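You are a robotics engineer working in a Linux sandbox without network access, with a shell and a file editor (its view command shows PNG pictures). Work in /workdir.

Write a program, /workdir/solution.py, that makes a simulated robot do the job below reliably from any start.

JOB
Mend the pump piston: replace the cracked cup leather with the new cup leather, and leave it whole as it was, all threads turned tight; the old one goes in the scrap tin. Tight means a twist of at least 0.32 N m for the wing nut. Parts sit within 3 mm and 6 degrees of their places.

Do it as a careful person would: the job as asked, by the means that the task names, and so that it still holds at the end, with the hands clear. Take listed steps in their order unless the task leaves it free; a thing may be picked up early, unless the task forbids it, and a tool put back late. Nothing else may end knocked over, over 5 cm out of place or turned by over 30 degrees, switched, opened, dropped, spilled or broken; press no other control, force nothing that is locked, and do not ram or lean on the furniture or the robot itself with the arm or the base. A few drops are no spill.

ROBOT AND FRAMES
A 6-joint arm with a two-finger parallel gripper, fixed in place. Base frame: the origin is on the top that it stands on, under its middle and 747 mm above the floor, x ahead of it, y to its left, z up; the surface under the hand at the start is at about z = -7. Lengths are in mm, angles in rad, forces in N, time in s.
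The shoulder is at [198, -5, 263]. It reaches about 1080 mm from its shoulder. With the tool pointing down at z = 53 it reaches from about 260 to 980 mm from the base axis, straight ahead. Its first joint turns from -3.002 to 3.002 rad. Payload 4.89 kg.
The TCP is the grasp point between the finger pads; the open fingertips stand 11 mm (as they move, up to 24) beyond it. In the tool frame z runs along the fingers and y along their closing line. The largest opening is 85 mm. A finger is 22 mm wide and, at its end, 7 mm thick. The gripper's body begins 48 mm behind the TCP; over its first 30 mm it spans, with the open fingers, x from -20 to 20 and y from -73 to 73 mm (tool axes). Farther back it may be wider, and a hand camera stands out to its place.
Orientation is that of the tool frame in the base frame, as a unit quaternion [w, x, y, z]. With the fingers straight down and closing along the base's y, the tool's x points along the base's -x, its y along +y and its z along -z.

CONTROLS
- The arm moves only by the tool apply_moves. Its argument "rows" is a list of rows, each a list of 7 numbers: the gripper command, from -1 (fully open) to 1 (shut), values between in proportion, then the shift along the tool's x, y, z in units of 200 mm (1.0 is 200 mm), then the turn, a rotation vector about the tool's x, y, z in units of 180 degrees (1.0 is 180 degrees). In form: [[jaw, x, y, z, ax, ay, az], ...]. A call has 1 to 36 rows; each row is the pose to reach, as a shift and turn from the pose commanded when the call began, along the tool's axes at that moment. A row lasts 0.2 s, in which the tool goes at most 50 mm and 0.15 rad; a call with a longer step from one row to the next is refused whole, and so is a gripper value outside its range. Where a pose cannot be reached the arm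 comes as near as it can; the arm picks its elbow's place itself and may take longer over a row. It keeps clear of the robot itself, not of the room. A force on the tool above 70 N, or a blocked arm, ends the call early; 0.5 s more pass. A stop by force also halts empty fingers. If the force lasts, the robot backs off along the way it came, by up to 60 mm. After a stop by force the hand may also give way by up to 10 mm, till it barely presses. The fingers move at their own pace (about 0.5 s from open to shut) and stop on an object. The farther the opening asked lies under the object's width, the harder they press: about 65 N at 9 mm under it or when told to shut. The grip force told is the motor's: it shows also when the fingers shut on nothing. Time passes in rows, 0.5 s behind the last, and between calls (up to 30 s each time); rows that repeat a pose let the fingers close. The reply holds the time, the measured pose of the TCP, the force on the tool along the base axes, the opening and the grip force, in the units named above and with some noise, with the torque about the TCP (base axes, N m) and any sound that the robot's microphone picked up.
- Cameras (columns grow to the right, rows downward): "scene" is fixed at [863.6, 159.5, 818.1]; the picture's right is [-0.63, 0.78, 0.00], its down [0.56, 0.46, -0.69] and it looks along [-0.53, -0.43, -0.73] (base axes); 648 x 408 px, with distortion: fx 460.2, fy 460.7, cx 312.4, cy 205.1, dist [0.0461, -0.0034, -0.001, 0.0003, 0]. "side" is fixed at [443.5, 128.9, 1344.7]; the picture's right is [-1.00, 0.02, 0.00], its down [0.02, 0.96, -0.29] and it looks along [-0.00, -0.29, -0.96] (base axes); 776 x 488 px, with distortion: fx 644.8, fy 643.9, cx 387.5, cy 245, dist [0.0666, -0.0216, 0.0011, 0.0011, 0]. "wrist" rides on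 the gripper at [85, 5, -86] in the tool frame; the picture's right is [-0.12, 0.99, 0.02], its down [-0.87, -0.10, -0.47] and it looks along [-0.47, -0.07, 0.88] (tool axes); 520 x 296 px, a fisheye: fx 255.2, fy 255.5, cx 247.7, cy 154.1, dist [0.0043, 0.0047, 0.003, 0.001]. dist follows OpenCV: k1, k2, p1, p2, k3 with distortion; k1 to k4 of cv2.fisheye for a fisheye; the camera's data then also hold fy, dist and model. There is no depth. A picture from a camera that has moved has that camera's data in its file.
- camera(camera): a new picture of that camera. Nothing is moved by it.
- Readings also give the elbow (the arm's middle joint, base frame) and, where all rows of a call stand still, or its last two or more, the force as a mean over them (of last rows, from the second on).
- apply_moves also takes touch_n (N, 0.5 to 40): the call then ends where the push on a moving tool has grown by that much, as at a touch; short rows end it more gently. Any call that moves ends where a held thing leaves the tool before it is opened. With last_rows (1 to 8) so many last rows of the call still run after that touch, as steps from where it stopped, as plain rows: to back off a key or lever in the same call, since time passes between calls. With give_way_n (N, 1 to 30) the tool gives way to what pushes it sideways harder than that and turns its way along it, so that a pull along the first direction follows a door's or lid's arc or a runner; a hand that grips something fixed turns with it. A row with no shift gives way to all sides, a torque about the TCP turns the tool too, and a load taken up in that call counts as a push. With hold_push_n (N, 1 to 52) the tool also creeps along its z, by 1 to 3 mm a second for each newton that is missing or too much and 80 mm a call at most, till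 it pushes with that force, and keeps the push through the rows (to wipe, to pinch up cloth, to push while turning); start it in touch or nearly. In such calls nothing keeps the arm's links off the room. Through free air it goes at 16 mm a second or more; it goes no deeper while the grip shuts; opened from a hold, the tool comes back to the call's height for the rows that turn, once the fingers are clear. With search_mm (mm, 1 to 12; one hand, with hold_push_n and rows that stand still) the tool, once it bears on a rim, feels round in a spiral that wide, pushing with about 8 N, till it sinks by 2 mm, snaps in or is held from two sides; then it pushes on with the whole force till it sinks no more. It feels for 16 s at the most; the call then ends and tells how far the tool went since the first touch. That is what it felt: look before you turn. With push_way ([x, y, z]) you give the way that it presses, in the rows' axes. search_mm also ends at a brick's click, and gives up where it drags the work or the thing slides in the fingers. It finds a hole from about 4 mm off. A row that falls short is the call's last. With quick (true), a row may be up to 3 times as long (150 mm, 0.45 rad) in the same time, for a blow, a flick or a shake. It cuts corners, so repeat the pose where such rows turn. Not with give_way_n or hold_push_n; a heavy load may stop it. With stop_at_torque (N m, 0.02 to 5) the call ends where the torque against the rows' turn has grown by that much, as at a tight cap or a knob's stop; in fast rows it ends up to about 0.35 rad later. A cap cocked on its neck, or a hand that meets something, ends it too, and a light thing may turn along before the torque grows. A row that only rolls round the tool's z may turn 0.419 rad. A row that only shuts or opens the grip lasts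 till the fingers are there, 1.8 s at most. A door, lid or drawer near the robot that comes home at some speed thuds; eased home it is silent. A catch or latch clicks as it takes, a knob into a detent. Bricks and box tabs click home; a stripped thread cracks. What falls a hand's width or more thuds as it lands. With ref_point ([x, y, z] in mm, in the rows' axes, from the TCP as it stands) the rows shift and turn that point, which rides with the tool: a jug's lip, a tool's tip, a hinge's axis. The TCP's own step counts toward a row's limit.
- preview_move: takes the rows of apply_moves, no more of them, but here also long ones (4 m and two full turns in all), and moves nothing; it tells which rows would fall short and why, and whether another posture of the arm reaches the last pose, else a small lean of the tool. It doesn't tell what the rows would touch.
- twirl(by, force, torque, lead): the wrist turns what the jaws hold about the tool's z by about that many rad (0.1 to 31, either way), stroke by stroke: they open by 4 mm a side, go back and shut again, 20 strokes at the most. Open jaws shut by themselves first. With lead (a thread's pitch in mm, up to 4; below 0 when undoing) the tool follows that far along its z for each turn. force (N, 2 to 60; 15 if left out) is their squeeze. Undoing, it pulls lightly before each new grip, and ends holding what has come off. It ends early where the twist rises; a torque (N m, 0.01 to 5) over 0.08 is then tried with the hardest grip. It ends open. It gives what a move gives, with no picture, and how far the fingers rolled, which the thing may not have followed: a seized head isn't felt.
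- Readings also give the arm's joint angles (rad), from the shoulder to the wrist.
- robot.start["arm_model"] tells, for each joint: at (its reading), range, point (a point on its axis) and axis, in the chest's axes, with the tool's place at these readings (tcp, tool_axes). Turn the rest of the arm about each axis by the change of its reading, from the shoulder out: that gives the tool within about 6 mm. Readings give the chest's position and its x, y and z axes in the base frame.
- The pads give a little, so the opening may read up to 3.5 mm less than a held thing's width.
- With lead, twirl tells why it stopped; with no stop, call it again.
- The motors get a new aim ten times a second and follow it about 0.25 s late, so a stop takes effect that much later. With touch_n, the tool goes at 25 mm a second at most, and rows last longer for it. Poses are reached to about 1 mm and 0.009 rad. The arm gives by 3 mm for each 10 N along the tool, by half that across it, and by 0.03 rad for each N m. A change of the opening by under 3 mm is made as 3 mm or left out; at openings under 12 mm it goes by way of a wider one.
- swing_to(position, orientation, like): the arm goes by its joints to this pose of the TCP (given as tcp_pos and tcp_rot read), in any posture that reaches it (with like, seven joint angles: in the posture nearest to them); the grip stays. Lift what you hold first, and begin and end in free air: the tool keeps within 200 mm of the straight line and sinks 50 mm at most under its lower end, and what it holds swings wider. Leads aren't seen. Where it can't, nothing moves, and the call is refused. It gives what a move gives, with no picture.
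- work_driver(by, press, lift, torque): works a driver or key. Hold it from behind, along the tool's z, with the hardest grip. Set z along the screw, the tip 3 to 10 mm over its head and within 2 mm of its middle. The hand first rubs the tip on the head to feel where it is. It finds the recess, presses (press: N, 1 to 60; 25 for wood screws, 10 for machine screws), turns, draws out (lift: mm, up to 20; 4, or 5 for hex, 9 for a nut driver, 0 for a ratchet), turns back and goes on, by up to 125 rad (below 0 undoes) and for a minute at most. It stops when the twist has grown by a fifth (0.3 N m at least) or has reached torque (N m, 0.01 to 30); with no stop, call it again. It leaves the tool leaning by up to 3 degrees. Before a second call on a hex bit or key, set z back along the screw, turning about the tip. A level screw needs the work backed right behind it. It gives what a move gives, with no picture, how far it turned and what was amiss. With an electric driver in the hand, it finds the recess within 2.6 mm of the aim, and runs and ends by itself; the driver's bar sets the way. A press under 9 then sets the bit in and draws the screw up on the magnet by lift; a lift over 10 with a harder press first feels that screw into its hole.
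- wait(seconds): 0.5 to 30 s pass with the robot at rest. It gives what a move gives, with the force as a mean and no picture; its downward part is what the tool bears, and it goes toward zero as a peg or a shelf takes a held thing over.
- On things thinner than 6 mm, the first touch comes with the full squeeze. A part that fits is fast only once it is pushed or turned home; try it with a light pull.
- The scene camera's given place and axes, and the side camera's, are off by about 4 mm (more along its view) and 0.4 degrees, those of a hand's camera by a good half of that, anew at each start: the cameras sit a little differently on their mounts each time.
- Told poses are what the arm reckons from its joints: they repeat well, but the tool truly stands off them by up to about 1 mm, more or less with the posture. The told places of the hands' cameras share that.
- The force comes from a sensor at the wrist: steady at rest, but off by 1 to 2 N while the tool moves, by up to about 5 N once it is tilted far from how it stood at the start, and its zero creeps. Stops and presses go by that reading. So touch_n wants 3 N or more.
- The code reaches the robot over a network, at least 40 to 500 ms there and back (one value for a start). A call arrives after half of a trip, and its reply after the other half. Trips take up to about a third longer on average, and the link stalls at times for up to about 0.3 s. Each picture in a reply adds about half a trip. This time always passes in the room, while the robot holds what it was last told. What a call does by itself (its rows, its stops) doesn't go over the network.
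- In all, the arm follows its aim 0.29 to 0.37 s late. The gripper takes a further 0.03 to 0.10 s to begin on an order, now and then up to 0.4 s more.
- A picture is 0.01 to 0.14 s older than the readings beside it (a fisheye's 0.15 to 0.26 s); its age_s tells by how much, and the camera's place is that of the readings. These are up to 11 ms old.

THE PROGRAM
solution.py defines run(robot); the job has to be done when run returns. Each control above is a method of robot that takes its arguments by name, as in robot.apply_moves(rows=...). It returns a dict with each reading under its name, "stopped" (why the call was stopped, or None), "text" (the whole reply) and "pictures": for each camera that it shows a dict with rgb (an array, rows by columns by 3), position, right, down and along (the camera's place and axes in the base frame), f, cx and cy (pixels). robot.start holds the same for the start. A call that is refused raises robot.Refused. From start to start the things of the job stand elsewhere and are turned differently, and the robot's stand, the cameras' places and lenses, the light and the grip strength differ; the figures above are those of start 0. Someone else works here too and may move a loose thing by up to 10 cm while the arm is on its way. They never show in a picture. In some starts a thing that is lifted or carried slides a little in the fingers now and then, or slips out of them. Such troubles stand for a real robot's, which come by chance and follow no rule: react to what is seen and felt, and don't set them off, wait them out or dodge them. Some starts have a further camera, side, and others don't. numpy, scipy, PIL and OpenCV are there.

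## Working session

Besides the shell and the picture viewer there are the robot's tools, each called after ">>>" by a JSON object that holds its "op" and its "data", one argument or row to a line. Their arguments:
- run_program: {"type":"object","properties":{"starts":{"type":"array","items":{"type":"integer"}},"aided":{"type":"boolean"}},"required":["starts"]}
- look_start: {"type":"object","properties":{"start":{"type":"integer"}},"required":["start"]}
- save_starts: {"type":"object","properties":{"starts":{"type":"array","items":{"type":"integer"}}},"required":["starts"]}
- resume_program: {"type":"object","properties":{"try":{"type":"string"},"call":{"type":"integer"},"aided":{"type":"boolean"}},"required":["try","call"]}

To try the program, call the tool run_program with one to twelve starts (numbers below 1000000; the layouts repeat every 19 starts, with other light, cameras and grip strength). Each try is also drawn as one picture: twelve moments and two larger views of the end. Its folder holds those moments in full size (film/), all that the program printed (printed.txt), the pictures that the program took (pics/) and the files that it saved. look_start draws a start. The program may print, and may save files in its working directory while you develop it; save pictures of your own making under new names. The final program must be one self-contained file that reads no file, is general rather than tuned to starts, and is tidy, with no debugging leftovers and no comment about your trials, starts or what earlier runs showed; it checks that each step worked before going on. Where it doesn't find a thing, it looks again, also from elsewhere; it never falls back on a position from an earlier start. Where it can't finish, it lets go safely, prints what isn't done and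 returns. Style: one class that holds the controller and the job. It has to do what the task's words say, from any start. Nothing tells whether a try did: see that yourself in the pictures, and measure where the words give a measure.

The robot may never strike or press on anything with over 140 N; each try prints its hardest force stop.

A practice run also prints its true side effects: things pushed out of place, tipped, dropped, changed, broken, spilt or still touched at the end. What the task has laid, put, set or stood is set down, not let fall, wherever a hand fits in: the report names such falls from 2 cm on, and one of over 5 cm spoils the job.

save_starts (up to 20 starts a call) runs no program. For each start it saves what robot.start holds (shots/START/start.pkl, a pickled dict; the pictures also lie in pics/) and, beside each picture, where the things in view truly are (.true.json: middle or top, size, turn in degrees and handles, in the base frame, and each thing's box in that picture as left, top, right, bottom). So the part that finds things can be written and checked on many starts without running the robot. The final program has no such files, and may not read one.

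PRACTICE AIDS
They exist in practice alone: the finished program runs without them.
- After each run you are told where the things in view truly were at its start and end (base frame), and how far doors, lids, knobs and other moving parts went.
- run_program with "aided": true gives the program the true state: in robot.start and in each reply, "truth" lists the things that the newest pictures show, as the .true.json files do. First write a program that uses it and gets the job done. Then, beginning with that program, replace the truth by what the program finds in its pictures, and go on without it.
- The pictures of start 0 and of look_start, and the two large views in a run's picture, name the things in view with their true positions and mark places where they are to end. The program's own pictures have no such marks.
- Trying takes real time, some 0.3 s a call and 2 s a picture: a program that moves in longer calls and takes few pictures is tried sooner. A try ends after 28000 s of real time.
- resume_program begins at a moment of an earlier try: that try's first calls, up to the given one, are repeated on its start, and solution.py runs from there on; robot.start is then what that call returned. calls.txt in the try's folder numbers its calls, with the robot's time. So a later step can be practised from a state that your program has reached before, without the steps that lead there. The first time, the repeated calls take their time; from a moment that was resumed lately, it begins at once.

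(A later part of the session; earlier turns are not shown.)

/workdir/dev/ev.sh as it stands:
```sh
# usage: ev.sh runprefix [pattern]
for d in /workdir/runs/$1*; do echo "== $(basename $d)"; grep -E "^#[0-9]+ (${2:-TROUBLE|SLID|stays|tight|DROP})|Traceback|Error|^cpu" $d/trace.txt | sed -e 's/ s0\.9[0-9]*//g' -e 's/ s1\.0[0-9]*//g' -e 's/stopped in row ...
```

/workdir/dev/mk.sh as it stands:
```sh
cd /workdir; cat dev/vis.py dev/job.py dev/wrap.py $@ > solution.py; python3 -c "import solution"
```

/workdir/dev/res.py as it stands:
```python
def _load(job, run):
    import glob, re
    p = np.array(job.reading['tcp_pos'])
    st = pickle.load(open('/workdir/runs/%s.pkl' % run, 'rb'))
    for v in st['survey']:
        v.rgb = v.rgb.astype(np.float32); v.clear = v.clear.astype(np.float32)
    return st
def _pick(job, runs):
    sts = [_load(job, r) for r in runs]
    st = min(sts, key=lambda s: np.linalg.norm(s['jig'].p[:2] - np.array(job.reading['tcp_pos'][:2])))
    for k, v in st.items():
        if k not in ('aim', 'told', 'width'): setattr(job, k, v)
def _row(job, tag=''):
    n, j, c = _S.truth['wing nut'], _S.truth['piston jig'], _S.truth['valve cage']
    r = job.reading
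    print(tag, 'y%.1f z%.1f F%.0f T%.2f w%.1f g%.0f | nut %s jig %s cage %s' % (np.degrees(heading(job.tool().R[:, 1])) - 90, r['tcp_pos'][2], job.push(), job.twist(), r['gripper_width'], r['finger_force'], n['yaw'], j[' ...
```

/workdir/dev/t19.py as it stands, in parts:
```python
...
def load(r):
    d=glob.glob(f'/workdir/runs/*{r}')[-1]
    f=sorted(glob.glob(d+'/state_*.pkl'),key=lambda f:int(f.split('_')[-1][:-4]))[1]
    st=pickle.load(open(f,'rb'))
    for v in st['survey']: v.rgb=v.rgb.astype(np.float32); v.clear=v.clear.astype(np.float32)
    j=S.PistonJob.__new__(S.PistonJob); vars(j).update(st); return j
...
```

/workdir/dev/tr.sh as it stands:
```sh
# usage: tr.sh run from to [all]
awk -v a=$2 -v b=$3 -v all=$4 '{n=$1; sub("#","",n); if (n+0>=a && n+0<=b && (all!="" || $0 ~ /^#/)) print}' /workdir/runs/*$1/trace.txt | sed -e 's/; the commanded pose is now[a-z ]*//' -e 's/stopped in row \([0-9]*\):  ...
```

>>> {"op": "run_program", "data": {
  "starts": [1020,1023,122,123,124,125,126,127],
  "aided": true
}}

```text
start 1020: the program ran to its end; ended at 815 s after 408 calls; force stops 0; side effects: none; picture: runs/067_start1020/film.png
truly, at the start (base frame, mm): piston jig middle [501.0, -296.0, 76.0], turned -134.0 degrees; piston plate middle [501.0, -296.0, 80.0], turned -134.0 degrees; cup leather middle [679.0, -173.0, 15.0], turned 43.0 degrees; brass spreader middle [501.0, -296.0, 101.0], turned -134.0 degrees; valve cage middle [501.0, -296.0, 129.0], turned -134.0 degrees; wing nut middle [501.0, -296.0, 156.0], turned -134.0 degrees; cracked cup leather middle [501.0, -296.0, 93.0], turned -134.0 degrees; scrap tin top [317.0, -227.0, 3.0], turned -141.0 degrees; pump piston leaflet middle [304.0, -592.0, 132.0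], turned -172.0 degrees; scrap tin middle [317.0, -227.0, 15.0], turned -141.0 degrees
truly, at the end (base frame, mm): piston jig middle [500.0, -294.0, 76.0], turned -135.0 degrees; piston plate middle [500.0, -293.0, 80.0], turned -118.0 degrees; cup leather middle [500.0, -293.0, 92.0], turned 12.0 degrees; brass spreader middle [501.0, -293.0, 101.0], turned -104.0 degrees; valve cage middle [501.0, -293.0, 128.0], turned -106.0 degrees; wing nut middle [500.0, -294.0, 156.0], turned -151.0 degrees; cracked cup leather middle [316.0, -228.0, 11.0], turned 162.0 degrees; scrap tin top [317.0, -226.0, 3.0], turned -141.0 degrees; scrap tin middle [317.0, -226.0, 15.0], turned -141.0 degrees; spares board middle [688.0, -193.0, 3.0], turned 157.0 degrees; pump piston leaflet middle [304.0, -592.0, 132.0], turned -172.0 degrees

start 1023: the program ran to its end; ended at 1071 s after 418 calls; force stops 0; side effects: none; picture: runs/067_start1023/film.png
truly, at the start (base frame, mm): piston jig middle [486.0, -176.0, 71.0], turned 179.0 degrees; piston plate middle [486.0, -176.0, 74.0], turned 179.0 degrees; cup leather middle [780.0, -326.0, 8.0], turned 16.0 degrees; brass spreader middle [486.0, -176.0, 96.0], turned 179.0 degrees; valve cage middle [486.0, -176.0, 123.0], turned 179.0 degrees; wing nut middle [486.0, -176.0, 151.0], turned 179.0 degrees; cracked cup leather middle [486.0, -176.0, 87.0], turned 179.0 degrees; scrap tin top [255.0, -306.0, -3.0], turned -175.0 degrees; spares board middle [733.0, -266.0, -3.0], turned 172.0 degrees
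truly, at the end (base frame, mm): piston jig middle [486.0, -176.0, 71.0], turned 179.0 degrees; piston plate middle [485.0, -175.0, 74.0], turned 180.0 degrees; cup leather middle [830.0, -198.0, 0.0], turned 77.0 degrees; brass spreader middle [690.0, -136.0, 5.0], turned 180.0 degrees; valve cage middle [625.0, -65.0, 7.0], turned -151.0 degrees; wing nut middle [601.0, -311.0, 5.0], turned -65.0 degrees; cracked cup leather middle [253.0, -307.0, 5.0], turned -169.0 degrees; scrap tin top [255.0, -306.0, -3.0], turned -175.0 degrees; spares board middle [733.0, -266.0, -3.0], turned 172.0 degrees; frog game leaflet middle [792.0, -583.0, 132.0], turned -176.0 degrees
Stopped: stopped in row 4: the held thing left the tool; the commanded pose is now the measured one. Not done: put the new leather on; put the spreader on; put the valve cage on; put the wing nut on; tighten the wing nut.

start 122: the program ran to its end; ended at 793 s after 376 calls; force stops 0; side effects: none; picture: runs/067_start122/film.png
truly, at the start (base frame, mm): piston jig middle [155.0, 515.0, 67.0], turned -137.0 degrees; piston plate middle [155.0, 515.0, 70.0], turned -137.0 degrees; cup leather middle [49.0, 715.0, 8.0], turned -131.0 degrees; brass spreader middle [155.0, 515.0, 91.0], turned -137.0 degrees; valve cage middle [155.0, 515.0, 118.0], turned -137.0 degrees; wing nut middle [155.0, 515.0, 144.0], turned -137.0 degrees; cracked cup leather middle [155.0, 515.0, 83.0], turned -137.0 degrees; scrap tin top [11.0, 335.0, -4.0], turned -96.0 degrees; spares board middle [49.0, 710.0, -4.0], turned -138.0 degrees; scrap tin middle [11.0, 335.0, 7.0], turned -96.0 degrees
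truly, at the end (base frame, mm): piston jig middle [155.0, 514.0, 67.0], turned -137.0 degrees; piston plate middle [156.0, 514.0, 70.0], turned -137.0 degrees; cup leather middle [156.0, 514.0, 83.0], turned -136.0 degrees; brass spreader middle [155.0, 514.0, 91.0], turned -138.0 degrees; valve cage middle [156.0, 514.0, 118.0], turned -137.0 degrees; wing nut middle [155.0, 514.0, 144.0], turned -141.0 degrees; cracked cup leather middle [12.0, 335.0, 3.0], turned -153.0 degrees; scrap tin top [11.0, 335.0, -4.0], turned -96.0 degrees; spares board middle [49.0, 710.0, -4.0], turned -138.0 degrees; scrap tin middle [11.0, 335.0, 7.0], turned -96.0 degrees; frog game leaflet middle [424.0, 746.0, 126.0], turned -92.0 degrees

start 123: the program ran to its end; ended at 805 s after 404 calls; force stops 0; side effects: none; picture: runs/067_start123/film.png
truly, at the start (base frame, mm): piston jig middle [500.0, -219.0, 68.0], turned 117.0 degrees; piston plate middle [500.0, -219.0, 71.0], turned 117.0 degrees; cup leather middle [691.0, -174.0, 1.0], turned -41.0 degrees; brass spreader middle [500.0, -219.0, 91.0], turned 117.0 degrees; valve cage middle [500.0, -219.0, 117.0], turned 117.0 degrees; wing nut middle [500.0, -219.0, 144.0], turned 117.0 degrees; cracked cup leather middle [500.0, -219.0, 83.0], turned 117.0 degrees; scrap tin top [289.0, -224.0, -3.0], turned -178.0 degrees; pump piston leaflet middle [280.0, -455.0, 131.0], turned -178.0 degrees; scrap tin middle [289.0, -224.0, 8.0], turned -178.0 degrees; frog game leaflet middle [765.0, -549.0, 131.0], turned 180.0 degrees; spares board middle [679.0, -256.0, -2.0], turned 166.0 degrees
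truly, at the end (base frame, mm): piston jig middle [498.0, -218.0, 68.0], turned 117.0 degrees; piston plate middle [498.0, -218.0, 71.0], turned 120.0 degrees; cup leather middle [498.0, -218.0, 83.0], turned -127.0 degrees; brass spreader middle [497.0, -218.0, 91.0], turned 122.0 degrees; valve cage middle [497.0, -218.0, 117.0], turned 117.0 degrees; wing nut middle [498.0, -218.0, 143.0], turned 30.0 degrees; cracked cup leather middle [288.0, -223.0, 5.0], turned 96.0 degrees; scrap tin top [289.0, -224.0, -3.0], turned -178.0 degrees; spares board middle [671.0, -249.0, -2.0], turned 165.0 degrees; scrap tin middle [289.0, -224.0, 8.0], turned -178.0 degrees; pump piston leaflet middle [280.0, -455.0, 131.0], turned -178.0 degrees

start 124: the program ran to its end; ended at 826 s after 349 calls; force stops 0; side effects: none; picture: runs/067_start124/film.png
truly, at the start (base frame, mm): piston jig middle [167.0, -489.0, 75.0], turned -27.0 degrees; piston plate middle [167.0, -489.0, 78.0], turned -27.0 degrees; cup leather middle [310.0, -220.0, 5.0], turned 157.0 degrees; brass spreader middle [167.0, -489.0, 100.0], turned -27.0 degrees; valve cage middle [167.0, -489.0, 127.0], turned -27.0 degrees; wing nut middle [167.0, -489.0, 155.0], turned -27.0 degrees; cracked cup leather middle [167.0, -489.0, 91.0], turned -27.0 degrees; scrap tin top [237.0, -748.0, 2.0], turned -74.0 degrees; scrap tin middle [237.0, -748.0, 13.0], turned -74.0 degrees
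truly, at the end (base frame, mm): piston jig middle [167.0, -488.0, 75.0], turned -27.0 degrees; piston plate middle [167.0, -489.0, 78.0], turned -27.0 degrees; cup leather middle [167.0, -489.0, 91.0], turned 165.0 degrees; brass spreader middle [167.0, -489.0, 100.0], turned -26.0 degrees; valve cage middle [470.0, -442.0, 16.0], turned -11.0 degrees; wing nut middle [107.0, -653.0, 10.0], turned 59.0 degrees; cracked cup leather middle [239.0, -748.0, 9.0], turned 144.0 degrees; scrap tin top [237.0, -748.0, 2.0], turned -74.0 degrees; pump piston leaflet middle [523.0, -635.0, 121.0], turned -106.0 degrees; frog game leaflet middle [578.0, -171.0, 121.0], turned -86.0 degrees
Stopped: there is no room for the hand at the valve cage. Not done: put the valve cage on; put the wing nut on; tighten the wing nut.

start 125: the program ran to its end; ended at 859 s after 370 calls; force stops 0; side effects: none; picture: runs/067_start125/film.png
truly, at the start (base frame, mm): piston jig middle [412.0, -277.0, 67.0], turned -45.0 degrees; piston plate middle [412.0, -277.0, 71.0], turned -45.0 degrees; cup leather middle [365.0, -106.0, -1.0], turned 85.0 degrees; brass spreader middle [412.0, -277.0, 91.0], turned -45.0 degrees; valve cage middle [412.0, -277.0, 118.0], turned -45.0 degrees; wing nut middle [412.0, -277.0, 145.0], turned -45.0 degrees; cracked cup leather middle [412.0, -277.0, 83.0], turned -45.0 degrees; scrap tin top [618.0, -407.0, -4.0], turned -42.0 degrees
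truly, at the end (base frame, mm): piston jig middle [411.0, -274.0, 67.0], turned -46.0 degrees; piston plate middle [411.0, -274.0, 71.0], turned -46.0 degrees; cup leather middle [411.0, -274.0, 83.0], turned 83.0 degrees; brass spreader middle [411.0, -274.0, 91.0], turned -77.0 degrees; valve cage middle [411.0, -273.0, 118.0], turned -49.0 degrees; wing nut middle [411.0, -274.0, 144.0], turned -83.0 degrees; cracked cup leather middle [616.0, -410.0, 3.0], turned -61.0 degrees; scrap tin top [618.0, -407.0, -4.0], turned -42.0 degrees; spares board middle [267.0, -87.0, -4.0], turned -44.0 degrees; scrap tin middle [618.0, -407.0, 7.0], turned -42.0 degrees

start 126: the program ran to its end; ended at 839 s after 350 calls; force stops 0; side effects: none; picture: runs/067_start126/film.png
truly, at the start (base frame, mm): piston jig middle [253.0, -448.0, 78.0], turned -59.0 degrees; piston plate middle [253.0, -448.0, 82.0], turned -59.0 degrees; cup leather middle [319.0, -198.0, 16.0], turned 150.0 degrees; brass spreader middle [253.0, -448.0, 104.0], turned -59.0 degrees; valve cage middle [253.0, -448.0, 131.0], turned -59.0 degrees; wing nut middle [253.0, -448.0, 159.0], turned -59.0 degrees; cracked cup leather middle [253.0, -448.0, 95.0], turned -59.0 degrees; scrap tin top [262.0, -684.0, 4.0], turned -85.0 degrees; frog game leaflet middle [619.0, -223.0, 129.0], turned -97.0 degrees; spares board middle [300.0, -212.0, 4.0], turned -103.0 degrees
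truly, at the end (base frame, mm): piston jig middle [253.0, -447.0, 78.0], turned -59.0 degrees; piston plate middle [253.0, -447.0, 82.0], turned -59.0 degrees; cup leather middle [253.0, -447.0, 95.0], turned 150.0 degrees; brass spreader middle [254.0, -446.0, 103.0], turned -89.0 degrees; valve cage middle [254.0, -446.0, 131.0], turned -30.0 degrees; wing nut middle [253.0, -447.0, 159.0], turned -115.0 degrees; cracked cup leather middle [265.0, -684.0, 12.0], turned 81.0 degrees; scrap tin top [262.0, -685.0, 4.0], turned -85.0 degrees; scrap tin middle [262.0, -685.0, 15.0], turned -85.0 degrees; spares board middle [301.0, -214.0, 4.0], turned -103.0 degrees; pump piston leaflet middle [504.0, -719.0, 129.0], turned -84.0 degrees

start 127: the program ran to its end; ended at 736 s after 374 calls; force stops 0; side effects: none; picture: runs/067_start127/film.png
truly, at the start (base frame, mm): piston jig middle [501.0, -296.0, 76.0], turned -134.0 degrees; piston plate middle [501.0, -296.0, 80.0], turned -134.0 degrees; cup leather middle [679.0, -173.0, 15.0], turned 43.0 degrees; brass spreader middle [501.0, -296.0, 101.0], turned -134.0 degrees; valve cage middle [501.0, -296.0, 129.0], turned -134.0 degrees; wing nut middle [501.0, -296.0, 156.0], turned -134.0 degrees; cracked cup leather middle [501.0, -296.0, 93.0], turned -134.0 degrees; scrap tin top [317.0, -227.0, 3.0], turned -141.0 degrees; scrap tin middle [317.0, -227.0, 15.0], turned -141.0 degrees; pump piston leaflet middle [304.0, -592.0, 132.0], turned -172.0 degrees
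truly, at the end (base frame, mm): piston jig middle [503.0, -296.0, 76.0], turned -136.0 degrees; piston plate middle [502.0, -296.0, 80.0], turned -136.0 degrees; cup leather middle [503.0, -296.0, 92.0], turned 14.0 degrees; brass spreader middle [503.0, -295.0, 101.0], turned -137.0 degrees; valve cage middle [503.0, -295.0, 128.0], turned -133.0 degrees; wing nut middle [503.0, -296.0, 156.0], turned -158.0 degrees; cracked cup leather middle [321.0, -228.0, 11.0], turned -78.0 degrees; scrap tin top [318.0, -227.0, 3.0], turned -141.0 degrees; scrap tin middle [318.0, -227.0, 15.0], turned -141.0 degrees; spares board middle [688.0, -194.0, 3.0], turned 157.0 degrees; pump piston leaflet middle [304.0, -592.0, 132.0], turned -172.0 degrees
```

```bash
cd /workdir && W=170 sh dev/ev.sh 067 "TROUBLE|SLID"; for d in runs/067*; do grep " tight " $d/trace.txt | tail -1 | cut -c1-140; done
```

```text
== 067_start1020
#74 TROUBLE the held thing left the tool; the commanded pose is now the measured one wing nut | wing nut [500 -119] z-1 y-78 t0
#146 SLID 0.35 0.49
#184 TROUBLE the held thing left the tool; the commanded pose is now the measured one spreader | spreader [676 -321] z-1 y168 t0
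#200 TROUBLE the spreader is not in the fingers spreader | spreader [590 -364] z-1 y170 t0
cpu 32
== 067_start1023
#151 SLID 0.57 0.68
#164 TROUBLE the arm was blocked (forearm on something outside); the commanded pose is now the measured one new leather | new leather [734 -48] z15 y76 t18
#173 SLID 0.64 0.73
#185 SLID 0.52 0.78
#188 TROUBLE there is no free place for the new leather new leather | new leather [513 -343] z33 y-66 t47
#210 SLID 0.32 0.65
#213 TROUBLE there is no free place for the new leather new leather | new leather [578 -402] z51 y-7 t45
#229 SLID 0.19 0.49
#238 TROUBLE there is no free place for the new leather new leather | new leather [737 -225] z65 y83 t45
#246 TROUBLE the arm fell short new leather | new leather [676 -6] z134 y38 t48
#265 TROUBLE the held thing left the tool; the commanded pose is now the measured one new leather | new leather [364 -386] z-10 y2 t34
#356 TROUBLE the new leather could not be stood up new leather | new leather [856 -196] z-8 y86 t0
#413 TROUBLE the held thing left the tool; the commanded pose is now the measured one new leather | new leather [830 -198] z-8 y77 t0
cpu 40
Stopped: stopped in row 4: the held thing left the tool; the commanded pose is now the measured one. Not done: put the new leather on; put the spreader on; put the valve cage on; put the wing nut on; tighten the wing nut.
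== 067_start122
cpu 20
== 067_start123
#112 TROUBLE the spreader clings to the part under it spreader | spreader [499 -219] z79 y124 t0
#171 SLID 0.04 0.74
cpu 21
== 067_start124
#124 SLID 0.35 0.63
#180 TROUBLE the held thing left the tool; the commanded pose is now the measured one valve cage | valve cage [271 -458] z-6 y-169 t91
#204 TROUBLE there is no room for the hand at the valve cage valve cage | valve cage [470 -442] z-8 y-11 t90
#228 TROUBLE there is no room for the hand at the valve cage valve cage | valve cage [470 -442] z-8 y-11 t90
#252 TROUBLE there is no room for the hand at the valve cage valve cage | valve cage [470 -442] z-8 y-11 t90
#276 TROUBLE there is no room for the hand at the valve cage valve cage | valve cage [470 -442] z-8 y-11 t90
#299 TROUBLE there is no room for the hand at the valve cage valve cage | valve cage [470 -442] z-8 y-11 t90
#322 TROUBLE there is no room for the hand at the valve cage valve cage | valve cage [470 -442] z-8 y-11 t90
#345 TROUBLE there is no room for the hand at the valve cage valve cage | valve cage [470 -442] z-8 y-11 t90
cpu 79
Stopped: there is no room for the hand at the valve cage. Not done: put the valve cage on; put the wing nut on; tighten the wing nut.
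== 067_start125
cpu 19
== 067_start126
cpu 19
== 067_start127
#159 TROUBLE the spreader is not in the fingers spreader | spreader [560 -149] z-1 y-134 t0
cpu 30
#400 tight [0.05 0.05 0.06] 37 [0.13 0.11 0.15 0.13 0.23 0.30 0.22 0.35 0.45 0.63 0.77 0.76] | piston jig [500 -294] z-1 y-135 t0 | wing nut
#368 tight [0.05 0.05 0.06] 27 [0.12 0.13 0.13 0.17 0.20 0.26 0.30 0.38 0.44 0.54 0.70 0.76] | piston jig [155 514] z-8 y-137 t0 | wing nut 
#395 tight [0.04 0.11 0.14] 12 [0.00 0.04 0.11 0.14 0.19 0.22 0.30 0.38 0.45 0.54 0.66 0.74] | piston jig [498 -218] z-6 y117 t0 | wing nut 
#362 tight [0.04 0.06 0.04] 26 [0.11 0.12 0.14 0.15 0.20 0.26 0.28 0.40 0.46 0.63 0.75 0.86] | piston jig [411 -274] z-8 y-46 t0 | wing nut 
#342 tight [0.04 0.04 -0.01] 27 [0.13 0.13 0.13 0.19 0.22 0.31 0.36 0.42 0.51 0.60 0.73 0.82] | piston jig [253 -447] z-1 y-59 t0 | wing nut
#366 tight [0.14 0.13 0.16] 12 [0.00 0.14 0.13 0.16 0.21 0.26 0.33 0.39 0.44 0.59 0.69 0.66] | piston jig [503 -296] z-1 y-136 t0 | wing nut
```

```bash
cd /workdir && W=175 sh dev/tr.sh 067_start1023 143 190 all | grep -v "tin <" | sed -e 's/ T\[[^]]*\]//' -e 's/new leather/NL/g' | head -70
```

```text
   143 t309 look_round r8 p[778.2 -325.0 87.9] y-165.1 j2.29 F[0.00 0.30 0.40] w85.3 g0  
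#144 see part NL <[777.8 -324.2 0.59] y86.8 t18.8 sc0.84> 0.82 False [0.51 0.39] | NL [780 -326] z-12 y16 t19
#144 grip NL [776.1 -322.7 18.2 -0.72 -0.50 0.00] -0.83 241.9 | NL [780 -326] z-12 y16 t19
   145 t315 travel r24 p[761.8 -310.2 51.7] y-41.2 j0.13 F[0.20 1.00 1.30] w73.2 g0  
   146 t320 grip r21 p[775.7 -322.5 17.7] y-41.3 j0.13 F[-0.40 1.60 1.40] w73.2 g0  
   147 t322 close r3 p[776.0 -322.5 18.6] y-41.3 j0.13 F[-0.43 1.29 2.02] w48.3 g32  
#147 closed NL <[6.47 0.00 17.0] y180.0 t132.6> | NL [780 -327] z-12 y16 t19
   148 t324 pick_up r4 p[759.7 -307.8 57.3] y-41.3 j0.13 F[-0.30 0.90 0.60] w48.3 g33  
   149 t332 travel r36 p[519.0 -144.8 204.7] y32.9 j-1.16 F[0.00 -0.80 0.00] w48.3 g32  
   150 t338 travel r29 p[370.4 -42.7 64.8] y78.8 j-2.36 F[-1.30 -0.40 0.00] w48.3 g33  
#151 SLID 0.57 0.68
#151 held NL <[3.35 -0.01 28.0] y-179.8 t123.3> 0.68 [-3.12 -0.01 11.0] | NL [371 -37] z34 y136 t19
   152 t340 set_down r2 p[368.5 -51.6 66.8] y78.7 j-2.38 F[-1.30 0.50 -0.70] w48.3 g32  
   153 t346 feel_down r21 p[368.5 -51.0 21.4] y78.8 j-2.38 F[-1.70 -0.60 0.20] w48.3 g32  
#153 set down NL False -10.0 24.8 -0.50 | NL [370 -45] z-9 y136 t19
   154 t348 rise r7 p[368.6 -51.0 81.5] y78.7 j-1.98 F[0.00 0.60 0.00] w48.3 g32  
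   155 t356 travel r36 p[520.3 -9.10 77.0] y18.6 j-0.78 F[-1.40 0.60 0.30] w48.3 g32  
   156 t357 travel r1 p[520.3 -9.10 77.1] y18.6 j-0.78 F[-1.50 0.79 0.62] w48.3 g32  
#157 held NL <[3.46 -0.00 28.1] y-179.6 t123.3> 0.67 [0.12 0.00 0.05] | NL [526 -7] z46 y76 t19
   158 t358 set_down r2 p[520.4 -9.40 66.6] y18.6 j-0.78 F[-1.80 0.40 0.90] w48.3 g32  
   159 t364 feel_down r21 p[520.2 -8.80 21.5] y18.6 j-0.78 F[-1.50 0.40 0.70] w48.3 g32  
#159 set down NL False -10.0 24.9 -0.50 | NL [526 -7] z-9 y76 t19
   160 t366 rise r7 p[521.2 -9.00 81.9] y18.5 j-0.64 F[-0.20 0.10 0.50] w48.3 g32  
   161 t371 travel r23 p[725.4 -49.2 76.9] y18.5 j-0.65 F[-1.80 0.20 0.70] w48.3 g32  
#162 held NL <[3.46 0.00 28.1] y-179.4 t123.2> 0.62 [-0.00 0.00 0.01] | NL [731 -47] z46 y76 t19
   163 t373 set_down r2 p[725.4 -48.9 66.9] y18.5 j-0.65 F[-1.30 1.00 1.00] w48.3 g32  
   164 t376 feel_down r21 p[727.8 -49.7 45.3] y18.5 j-0.65 F[-1.40 1.30 0.50] w48.3 g32 stopped in row 6: the arm was blocked (forearm on  
#164 TROUBLE stopped in row 6: the arm was blocked (forearm on something outside)| NL [734 -48] z15 y76 t18
   165 t377 let_go r2 p[727.9 -49.8 44.1] y18.6 j-0.65 F[-1.30 0.10 0.60] w48.3 g33  
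   166 t384 travel r35 p[433.1 16.2 75.2] y48.6 j-1.53 F[-1.40 0.40 0.60] w48.3 g32  
#167 held NL <[3.62 0.01 28.1] y-179.4 t123.3> 0.72 [0.15 0.00 -0.01] | NL [437 21] z45 y106 t19
   168 t386 set_down r2 p[432.8 16.5 65.7] y48.6 j-1.53 F[-0.70 0.20 0.20] w48.3 g32  
   169 t392 feel_down r21 p[433.6 16.1 21.0] y48.6 j-1.53 F[-1.30 0.10 0.10] w48.3 g32  
#169 set down NL False -10.0 24.9 -0.50 | NL [437 20] z-10 y106 t19
   170 t394 rise r7 p[433.5 16.4 80.3] y48.5 j-1.17 F[-0.80 0.60 -0.10] w48.3 g32  
   171 t402 travel r36 p[303.8 -173.6 139.6] y48.7 j-2.36 F[-0.50 0.20 0.50] w48.3 g32  
   172 t404 travel r6 p[303.7 -173.9 75.9] y48.7 j-2.36 F[-1.60 0.20 0.20] w48.3 g32  
#173 SLID 0.64 0.73
#173 held NL <[4.67 0.05 25.4] y-179.4 t122.0> 0.73 [1.06 0.04 -2.72] | NL [308 -170] z45 y106 t19
   174 t405 set_down r2 p[305.6 -171.6 64.6] y48.7 j-2.35 F[-1.80 0.20 0.20] w48.3 g32  
   175 t411 feel_down r21 p[305.0 -172.1 19.8] y48.7 j-2.36 F[-1.70 -0.20 0.60] w48.3 g32  
#175 set down NL False -10.0 23.6 -0.50 | NL [309 -168] z-11 y106 t19
   176 t413 rise r7 p[305.1 -171.7 79.4] y48.5 j-1.92 F[-0.60 0.20 0.00] w48.3 g32  
   177 t421 travel r36 p[603.4 16.7 203.7] y48.5 j-1.06 F[-0.40 -0.10 -0.20] w48.3 g32  
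   178 t425 travel r16 p[614.8 23.3 73.9] y48.4 j-1.22 F[-1.30 0.40 0.10] w48.3 g32  
#179 held NL <[5.30 0.05 25.6] y-179.3 t123.2> 0.70 [0.63 0.00 0.19] | NL [619 28] z43 y106 t19
   180 t426 set_down r2 p[615.4 24.1 64.6] y48.5 j-1.22 F[-1.80 0.30 0.10] w48.3 g32  
   181 t432 feel_down r21 p[615.3 23.9 19.6] y48.4 j-1.22 F[-0.90 0.30 0.50] w48.3 g32  
#181 set down NL False -10.0 23.6 -0.50 | NL [619 28] z-11 y106 t19
   182 t434 rise r7 p[615.4 23.7 78.9] y48.4 j-1.04 F[-0.50 0.50 0.30] w48.3 g32  
   183 t442 travel r36 p[517.6 -318.5 203.8] y-118.7 j1.22 F[-0.30 0.70 0.20] w48.3 g32  
   184 t446 travel r17 p[510.3 -344.8 74.3] y-131.2 j1.61 F[0.10 -0.20 0.20] w48.3 g32  
#185 SLID 0.52 0.78
#185 held NL <[2.15 0.08 26.6] y-178.9 t123.9> 0.78 [-3.15 0.03 1.07] | NL [506 -349] z44 y-74 t19
   186 t447 set_down r2 p[512.8 -342.5 63.6] y-131.2 j1.62 F[1.00 -0.10 0.00] w48.3 g32  
   187 t453 feel_down r21 p[512.6 -342.8 19.1] y-131.2 j1.62 F[1.00 -0.30 0.50] w48.3 g32  
#187 set down NL False -10.0 22.7 -0.50 | NL [509 -347] z-11 y-74 t19
   188 t455 rise r7 p[512.6 -342.8 78.6] y-131.6 j1.41 F[0.10 -0.20 -0.70] w48.3 g33  
#188 TROUBLE there is no free place for the NL NL | NL [513 -343] z33 y-66 t47
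   189 t456 let_go r2 p[512.7 -342.8 78.5] y-131.6 j1.41 F[-0.33 -0.14 -0.34] w48.3 g32  
   190 t464 travel r36 p[672.4 -365.1 73.5] y-101.3 j1.15 F[0.50 0.60 0.30] w48.3 g32  
```

```bash
cd /workdir && cat > dev/x12.py <<'EOF'
def _dev(job):
    print(job.reading['text'])
    for c in ('scene', 'side'):
        p = job.robot.camera(camera=c)['pictures'][c]; print(c, p['position'])
EOF
sh dev/mk.sh dev/res.py dev/x12.py; W=175 sh dev/tr.sh 067_start1023 236 420 | grep -v "tin <" | sed -e 's/ T\[[^]]*\]//' -e 's/new leather/NL/g' | grep -v "see jig" | head -50
```

```text
#237 set down NL False -10.0 44.3 -0.50 | NL [738 -225] z21 y75 t16
#238 TROUBLE there is no free place for the NL NL | NL [737 -225] z65 y83 t45
#242 held NL <[4.95 0.12 46.6] y-179.3 t118.8> 0.12 [-0.80 -0.01 -0.23] | NL [292 -72] z76 y-105 t16
#244 set down NL False -10.0 43.6 -0.50 | NL [293 -72] z21 y-105 t16
#246 TROUBLE the arm fell short NL | NL [676 -6] z134 y38 t48
#249 held NL <[5.09 0.13 46.7] y-179.3 t119.0> 0.04 [0.14 0.00 0.09] | NL [733 -310] z76 y30 t17
#251 set down NL False -10.0 43.7 -0.50 | NL [733 -310] z21 y30 t17
#255 held NL <[4.48 0.13 46.5] y-179.4 t120.6> 0.08 [-0.61 -0.00 -0.21] | NL [516 77] z93 y148 t18
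#257 set down NL False -10.0 42.6 -0.50 | NL [516 76] z37 y148 t18
#261 held NL <[3.98 0.12 46.4] y-179.4 t121.1> 0.11 [-0.49 -0.01 -0.11] | NL [141 -384] z96 y-62 t20
#263 set down NL False -10.0 42.1 -0.50 | NL [141 -384] z41 y-62 t20
#265 TROUBLE stopped in row 29: the held thing left the tool| NL [364 -386] z-10 y2 t34
#277 see part NL <[363.3 -274.7 -0.44] y179.9 t11.9 sc0.08> 0.02 False [0.14 0.07] | NL [353 -388] z-8 y1 t0
#289 see part NL <[353.4 -387.3 -6.62] y-0.0 t1.9 sc0.77> 0.73 False [0.52 0.35] | NL [353 -388] z-8 y1 t0
#289 grip NL [353.3 -382.3 17.4 -1.55 -0.50 0.00] -0.50 2537.3 | NL [353 -388] z-8 y1 t0
#292 closed NL <[6.95 0.00 24.3] y180.0 t151.4> | NL [353 -388] z-8 y1 t0
#296 held NL <[6.91 0.08 24.7] y180.0 t150.7> 0.59 [-0.04 0.08 0.42] | NL [855 -196] z37 y87 t1
#298 set down NL True -0.47 11.6 -0.50 | NL [855 -196] z-8 y87 t1
#304 see part NL <[855.3 -196.1 -7.50] y-45.1 t0.4 sc0.91> 0.89 False [0.52 0.33] | NL [855 -196] z-8 y86 t0
#304 grip NL [850.4 -194.9 17.2 -0.24 -0.50 0.00] -0.50 4018.8 | NL [855 -196] z-8 y86 t0
#307 closed NL <[7.95 0.00 24.6] y180.0 t151.2> | NL [856 -197] z-8 y87 t0
#310 held NL <[7.47 0.02 25.2] y179.9 t149.8> 0.60 [-0.48 0.02 0.56] | NL [856 -196] z38 y87 t0
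#312 set down NL True -1.60 12.7 -0.50 | NL [856 -196] z-8 y87 t0
#318 see part NL <[856.0 -196.1 -7.65] y-45.1 t0.3 sc0.88> 0.85 False [0.53 0.34] | NL [856 -196] z-8 y87 t0
#318 grip NL [850.9 -196.2 17.1 0.02 -0.50 0.00] -0.50 5994.3 | NL [856 -196] z-8 y87 t0
#321 closed NL <[8.21 0.00 24.6] y180.0 t151.3> | NL [856 -197] z-8 y86 t0
#324 held NL <[8.33 -0.05 25.0] y179.9 t151.0> 0.64 [0.12 -0.05 0.34] | NL [856 -196] z38 y86 t0
#326 set down NL True -1.32 12.4 -0.50 | NL [856 -196] z-8 y86 t0
#332 see part NL <[856.6 -195.7 -7.06] y-45.1 t1.9 sc0.91> 0.88 False [0.49 0.32] | NL [856 -196] z-8 y86 t0
#332 grip NL [851.7 -194.5 16.9 -0.24 -0.50 0.00] -0.50 4490.7 | NL [856 -196] z-8 y86 t0
#335 closed NL <[8.06 0.00 24.4] y180.0 t151.3> | NL [857 -196] z-8 y87 t0
#338 held NL <[7.90 0.01 25.2] y-179.9 t149.7> 0.58 [-0.15 0.01 0.82] | NL [856 -196] z38 y87 t0
#340 set down NL True -1.47 13.0 -0.50 | NL [856 -196] z-8 y87 t0
#346 see part NL <[855.8 -195.5 -7.40] y-45.1 t0.5 sc0.88> 0.85 False [0.53 0.32] | NL [856 -196] z-8 y87 t0
#346 grip NL [850.7 -195.6 17.2 0.02 -0.50 0.00] -0.50 5810.7 | NL [856 -196] z-8 y87 t0
#349 closed NL <[8.79 0.00 25.0] y180.0 t151.4> | NL [856 -196] z-8 y86 t0
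#352 held NL <[8.30 -0.16 25.3] y180.0 t151.1> 0.63 [-0.49 -0.16 0.27] | NL [856 -196] z38 y86 t0
#354 set down NL True -0.74 12.7 -0.50 | NL [856 -196] z-8 y86 t0
#356 TROUBLE the NL could not be stood up NL | NL [856 -196] z-8 y86 t0
#367 see part NL <[855.9 -195.9 -7.60] y89.9 t0.0 sc0.91> 0.88 False [0.55 0.39] | NL [856 -196] z-8 y86 t0
#367 grip NL [851.0 -194.7 17.2 -0.24 -0.50 0.00] -0.50 4233.0 | NL [856 -196] z-8 y86 t0
#370 closed NL <[7.99 0.00 24.9] y180.0 t151.3> | NL [857 -196] z-8 y87 t0
#373 held NL <[7.39 0.01 25.6] y-180.0 t149.7> 0.57 [-0.60 0.01 0.64] | NL [856 -196] z38 y87 t0
#375 set down NL True -1.63 13.1 -0.50 | NL [856 -196] z-8 y87 t0
#381 see part NL <[855.6 -195.7 -7.49] y-0.1 t0.4 sc0.88> 0.86 False [0.52 0.35] | NL [856 -196] z-8 y87 t0
#381 grip NL [850.5 -195.8 17.2 0.02 -0.50 0.00] -0.50 5775.2 | NL [856 -196] z-8 y87 t0
#384 closed NL <[8.47 0.00 25.2] y180.0 t151.4> | NL [856 -197] z-8 y87 t0
#387 held NL <[8.13 0.03 25.6] y179.9 t151.0> 0.63 [-0.35 0.03 0.43] | NL [857 -196] z38 y87 t0
#389 set down NL True -0.97 12.9 -0.50 | NL [856 -196] z-8 y86 t0
#395 see part NL <[856.2 -195.9 -7.11] y180.0 t0.3 sc0.90> 0.87 False [0.52 0.37] | NL [856 -196] z-8 y86 t0
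```

>>> {"op": "resume_program", "data": {
  "try": "067_start1023",
  "call": 164
}}

```text
start 1023: the program ran to its end; ended at 376 s after 2 calls; force stops 0; side effects: pp rod is still touched; pp leather is still touched; picture: runs/068_start1023/film.png
truly, at the start (base frame, mm): piston jig middle [486.0, -176.0, 71.0], turned 179.0 degrees; piston plate middle [486.0, -176.0, 74.0], turned 179.0 degrees; cup leather middle [780.0, -326.0, 8.0], turned 16.0 degrees; brass spreader middle [486.0, -176.0, 96.0], turned 179.0 degrees; valve cage middle [486.0, -176.0, 123.0], turned 179.0 degrees; wing nut middle [486.0, -176.0, 151.0], turned 179.0 degrees; cracked cup leather middle [486.0, -176.0, 87.0], turned 179.0 degrees; scrap tin top [255.0, -306.0, -3.0], turned -175.0 degrees; spares board middle [733.0, -266.0, -3.0], turned 172.0 degrees
truly, at the end (base frame, mm): piston jig middle [486.0, -176.0, 71.0], turned 179.0 degrees; piston plate middle [485.0, -175.0, 74.0], turned 180.0 degrees; cup leather middle [734.0, -48.0, 34.0], turned 76.0 degrees; brass spreader middle [690.0, -136.0, 5.0], turned 180.0 degrees; valve cage middle [625.0, -65.0, 7.0], turned -151.0 degrees; wing nut middle [601.0, -311.0, 5.0], turned -65.0 degrees; cracked cup leather middle [253.0, -307.0, 5.0], turned -169.0 degrees; scrap tin top [255.0, -306.0, -3.0], turned -175.0 degrees; spares board middle [733.0, -266.0, -3.0], turned 172.0 degrees
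time_s: 375.5
tcp_pos: [727.9, -49.7, 45.1]
tcp_rot: [0.249, -0.156, 0.955, 0.038]
force: [-1.4, 1.3, 0.5]
wrist_torque: [-0.18, -0.13, -0.1]
gripper_width: 48.3
finger_force: 32.0
joint angles: [-0.394, 0.752, 0.0, 1.96, 3.115, 1.248, -0.653]
elbow: [331.0, -105.0, 573.0]
joints allow a turn about the tool's z of: [3.665, -2.269]
the forearm leant on something, up to 83 N
chest position: [-0.1, -0.1, 263.0]
chest axes: [[1.0, 0.0, 0.0002], [0.0, 1.0, -0.0001], [-0.0002, 0.0001, 1.0]]
hardest press of base, trunk or arm so far: 82 N
stops so far: 1
stopped in row 6: the arm was blocked (forearm on something outside); the commanded pose is now the measured one
scene [-567.4  288.4  849. ]
side [ 133.6 -423.4 1062.5]
```

View /workdir/runs/067_start124/film.png

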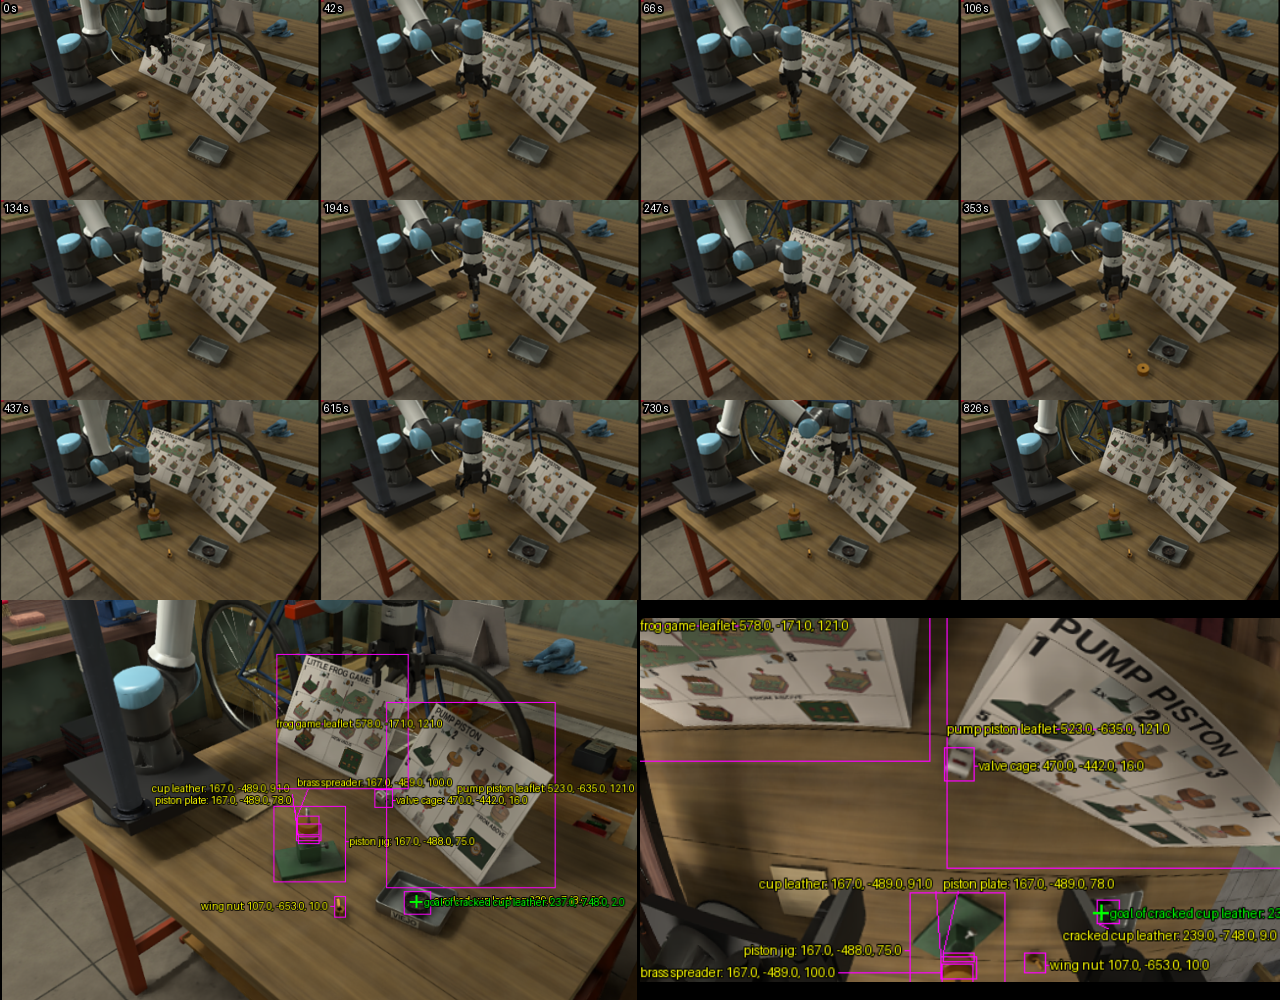

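```bash
cd /workdir && W=175 sh dev/tr.sh 067_start124 176 206 all | grep -E "^#|^   (179|180) " | sed -e 's/ T\[[^]]*\]//' | head -20; python3 - <<'EOF'
import pickle,numpy as np,json,glob
np.set_printoptions(precision=1,suppress=True)
s=pickle.load(open('shots/0/start.pkl','rb'))
print(s['arm_model'])
for k in range(19):
    o={}
    for f in glob.glob('shots/%d/pics/*.true.json'%k):
        d=json.load(open(f))
        for t in (d['things'] if isinstance(d,dict) else d):
            if 'leaflet' in t['name'] and 'size' in t: o[t['name'][:4]]=(t['size'],t['tilt'])
    if k<5: print(k,o)
EOF
```

```text
#178 closed valve cage <[-0.39 0.00 30.2] y34.6 t179.7> | valve cage [237 -323] z-3 y-27 t0
   179 t441 pick_up r4 p[237.5 -323.1 72.4] y-145.6 j1.10 F[0.40 -0.40 -0.80] w37.0 g67  
   180 t444 travel r27 p[237.1 -323.6 207.8] y-145.6 j1.10 F[0.30 0.30 -0.60] w27.1 g0 stopped in row 12: the held thing left the tool; t heard: thud
#180 TROUBLE stopped in row 12: the held thing left the tool| valve cage [271 -458] z-6 y-169 t91
#188 see jig valve cage False <[167.1 -488.7 -2.23] y152.5 t0.0 sc0.63> 0.52 271.8 328.3 [-0.04 0.05 0.00] | valve cage [470 -442] z-8 y-11 t90 | piston jig [167 -488] z-3 y-2
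#192 see part valve cage <[245.5 -311.2 -2.36] y0.0 t0.0 sc0.05> -0.02 False [0.09 0.09] | valve cage [470 -442] z-8 y-11 t90
#204 see part valve cage <[473.6 -456.0 16.1] y168.0 t83.5 sc0.46> 0.31 True [0.14 0.18] | valve cage [470 -442] z-8 y-11 t90
#204 TROUBLE there is no room for the hand at the valve cage valve cage | valve cage [470 -442] z-8 y-11 t90
{'at': [-1.60361, -0.16912, 0.0, 1.95791, 1.78792, 1.5701, -1.60483], 'range': [[-2.96706, 2.96706], [-1.65806, 1.95477], [0.0, 0.0], [0.03491, 2.86234], [-1.15192, 4.76475], [-2.96706, 2.96706], [-3.05433, 3.05433]], 'point': [[60.0, 0.0, 0.0], [197.9, -4.5, 0.0], [197.9, -4.5, 0.0], [69.3, 71.3, 419.0], [56.8, -311.3, 334.2], [183.7, -315.4, 334.2], [180.5, -415.3, 234.1]], 'axis': [[0.0, 0.0, 1.0], [0.9995, -0.0327, 0.0], [0.0, 0.0, 0.0], [0.9995, -0.0327, 0.0], [-0.9995, 0.0327, 0.0], [0.0327, 0.9995, 0.0008], [0.0006, 0.0007, -1.0]], 'slides': [False, False, False, False, False, False, False], 'tcp': [180.6, -415.2, 92.1], 'tool_axes': [[-1.0, -0.0013, -0.0006], [-0.0013, 1.0, 0.0007], [0.0006, 0.0007, -1.0]]}
0 {'pump': ([454.0, 208.0, 287.0], 0)}
1 {}
2 {'pump': ([440.0, 202.0, 278.0], 0)}
3 {}
4 {'pump': ([404.0, 185.0, 255.0], 0)}
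```

```bash
cd /workdir && cp dev/final_v1.py solution.py && diff dev/job_v4.py dev/job.py | head -70; ls runs | tail -3; ls runs/067_start124 | tr '\n' ' '
```

```text
34c34
<     def go(self, *stops, width=None, rest=0, pace=36., **limits):
---
>     def go(self, *stops, width=None, rest=0, pace=BRISK, **limits):
85a86,89
>     def feel_down(self, goal, over, under, force):
>         """Comes down, at a creep from so far over a stop to so far under it; tells whether it touched something."""
>         return self.go(*[moved(goal, up) for up in np.r_[over:-under:-CREEP, -under]], touch_n=force)
> 
138c142
<         self.go(first, *(across if far else []), last, goal, width=width, rest=1)
---
>         self.go(first, *(across if far else []), last, goal, width=width, rest=1, pace=GENTLE if self.held else BRISK)
407c411
<                 + 1.5 * np.clip(130 - top.clearance, 0, None)
---
>                 + np.clip(230 - top.clearance, 0, None) ** 2 / 200
461c465
<         if self.go(goal, touch_n=8, rest=1) and np.linalg.norm((self.aim - goal)[:3]) > 3:
---
>         if self.go(goal, pace=2 * CREEP, touch_n=8, rest=1) and np.linalg.norm((self.aim - goal)[:3]) > 3:
540c544,546
<         touched = self.go(moved(goal, 40), moved(goal, -min(room, 10)), touch_n=4)
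---
>         doubt = 3.5 + 8 * abs(goal[4])
>         self.go(moved(goal, 35), pace=6)
>         touched = self.feel_down(goal, doubt + 2.5, min(room, 10), 4)
542c548
<         if self.aim[2] - goal[2] > 3.5 + 8 * abs(goal[4]) if touched else room > 10:
---
>         if self.aim[2] - goal[2] > doubt if touched else room > 10:
565c571
<             self.go(self.aim - 45 * stop_at(*self.told.R[:, 2]), pace=20)
---
>             self.go(self.aim - 45 * stop_at(*self.told.R[:, 2]), pace=GENTLE)
623c629
<                 self.go(moved(goal, -8), pace=2, touch_n=4)
---
>                 self.feel_down(goal, 3, 8, 4)
626c632
<                         self.go(moved(seat, -6), touch_n=force)
---
>                         self.feel_down(seat, 4, 6, force)
656c662
<         touched = self.go(moved(goal, 10), touch_n=5) or self.go(moved(goal, -14), pace=2, touch_n=4)
---
>         touched = self.feel_down(goal, 13, 14, 4)
727c733
<             self.go(moved(goal, -8), pace=2, touch_n=3)
---
>             self.feel_down(goal, 3, 8, 3)
850c856
<                 self.go(moved(self.aim, -80), pace=3, touch_n=5)
---
>                 self.go(moved(self.aim, -80), pace=CREEP, touch_n=5)
067_start126
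067_start127
068_start1023
calls.txt film film.png log.pkl pics printed.txt solution.py state_0.pkl state_110.pkl state_132.pkl state_152.pkl state_171.pkl state_18.pkl state_180.pkl state_204.pkl state_228.pkl state_252.pkl state_276.pkl state_299.pkl state_322.pkl state_34.pkl state_345.pkl state_76.pkl state_92.pkl trace.txt 
```

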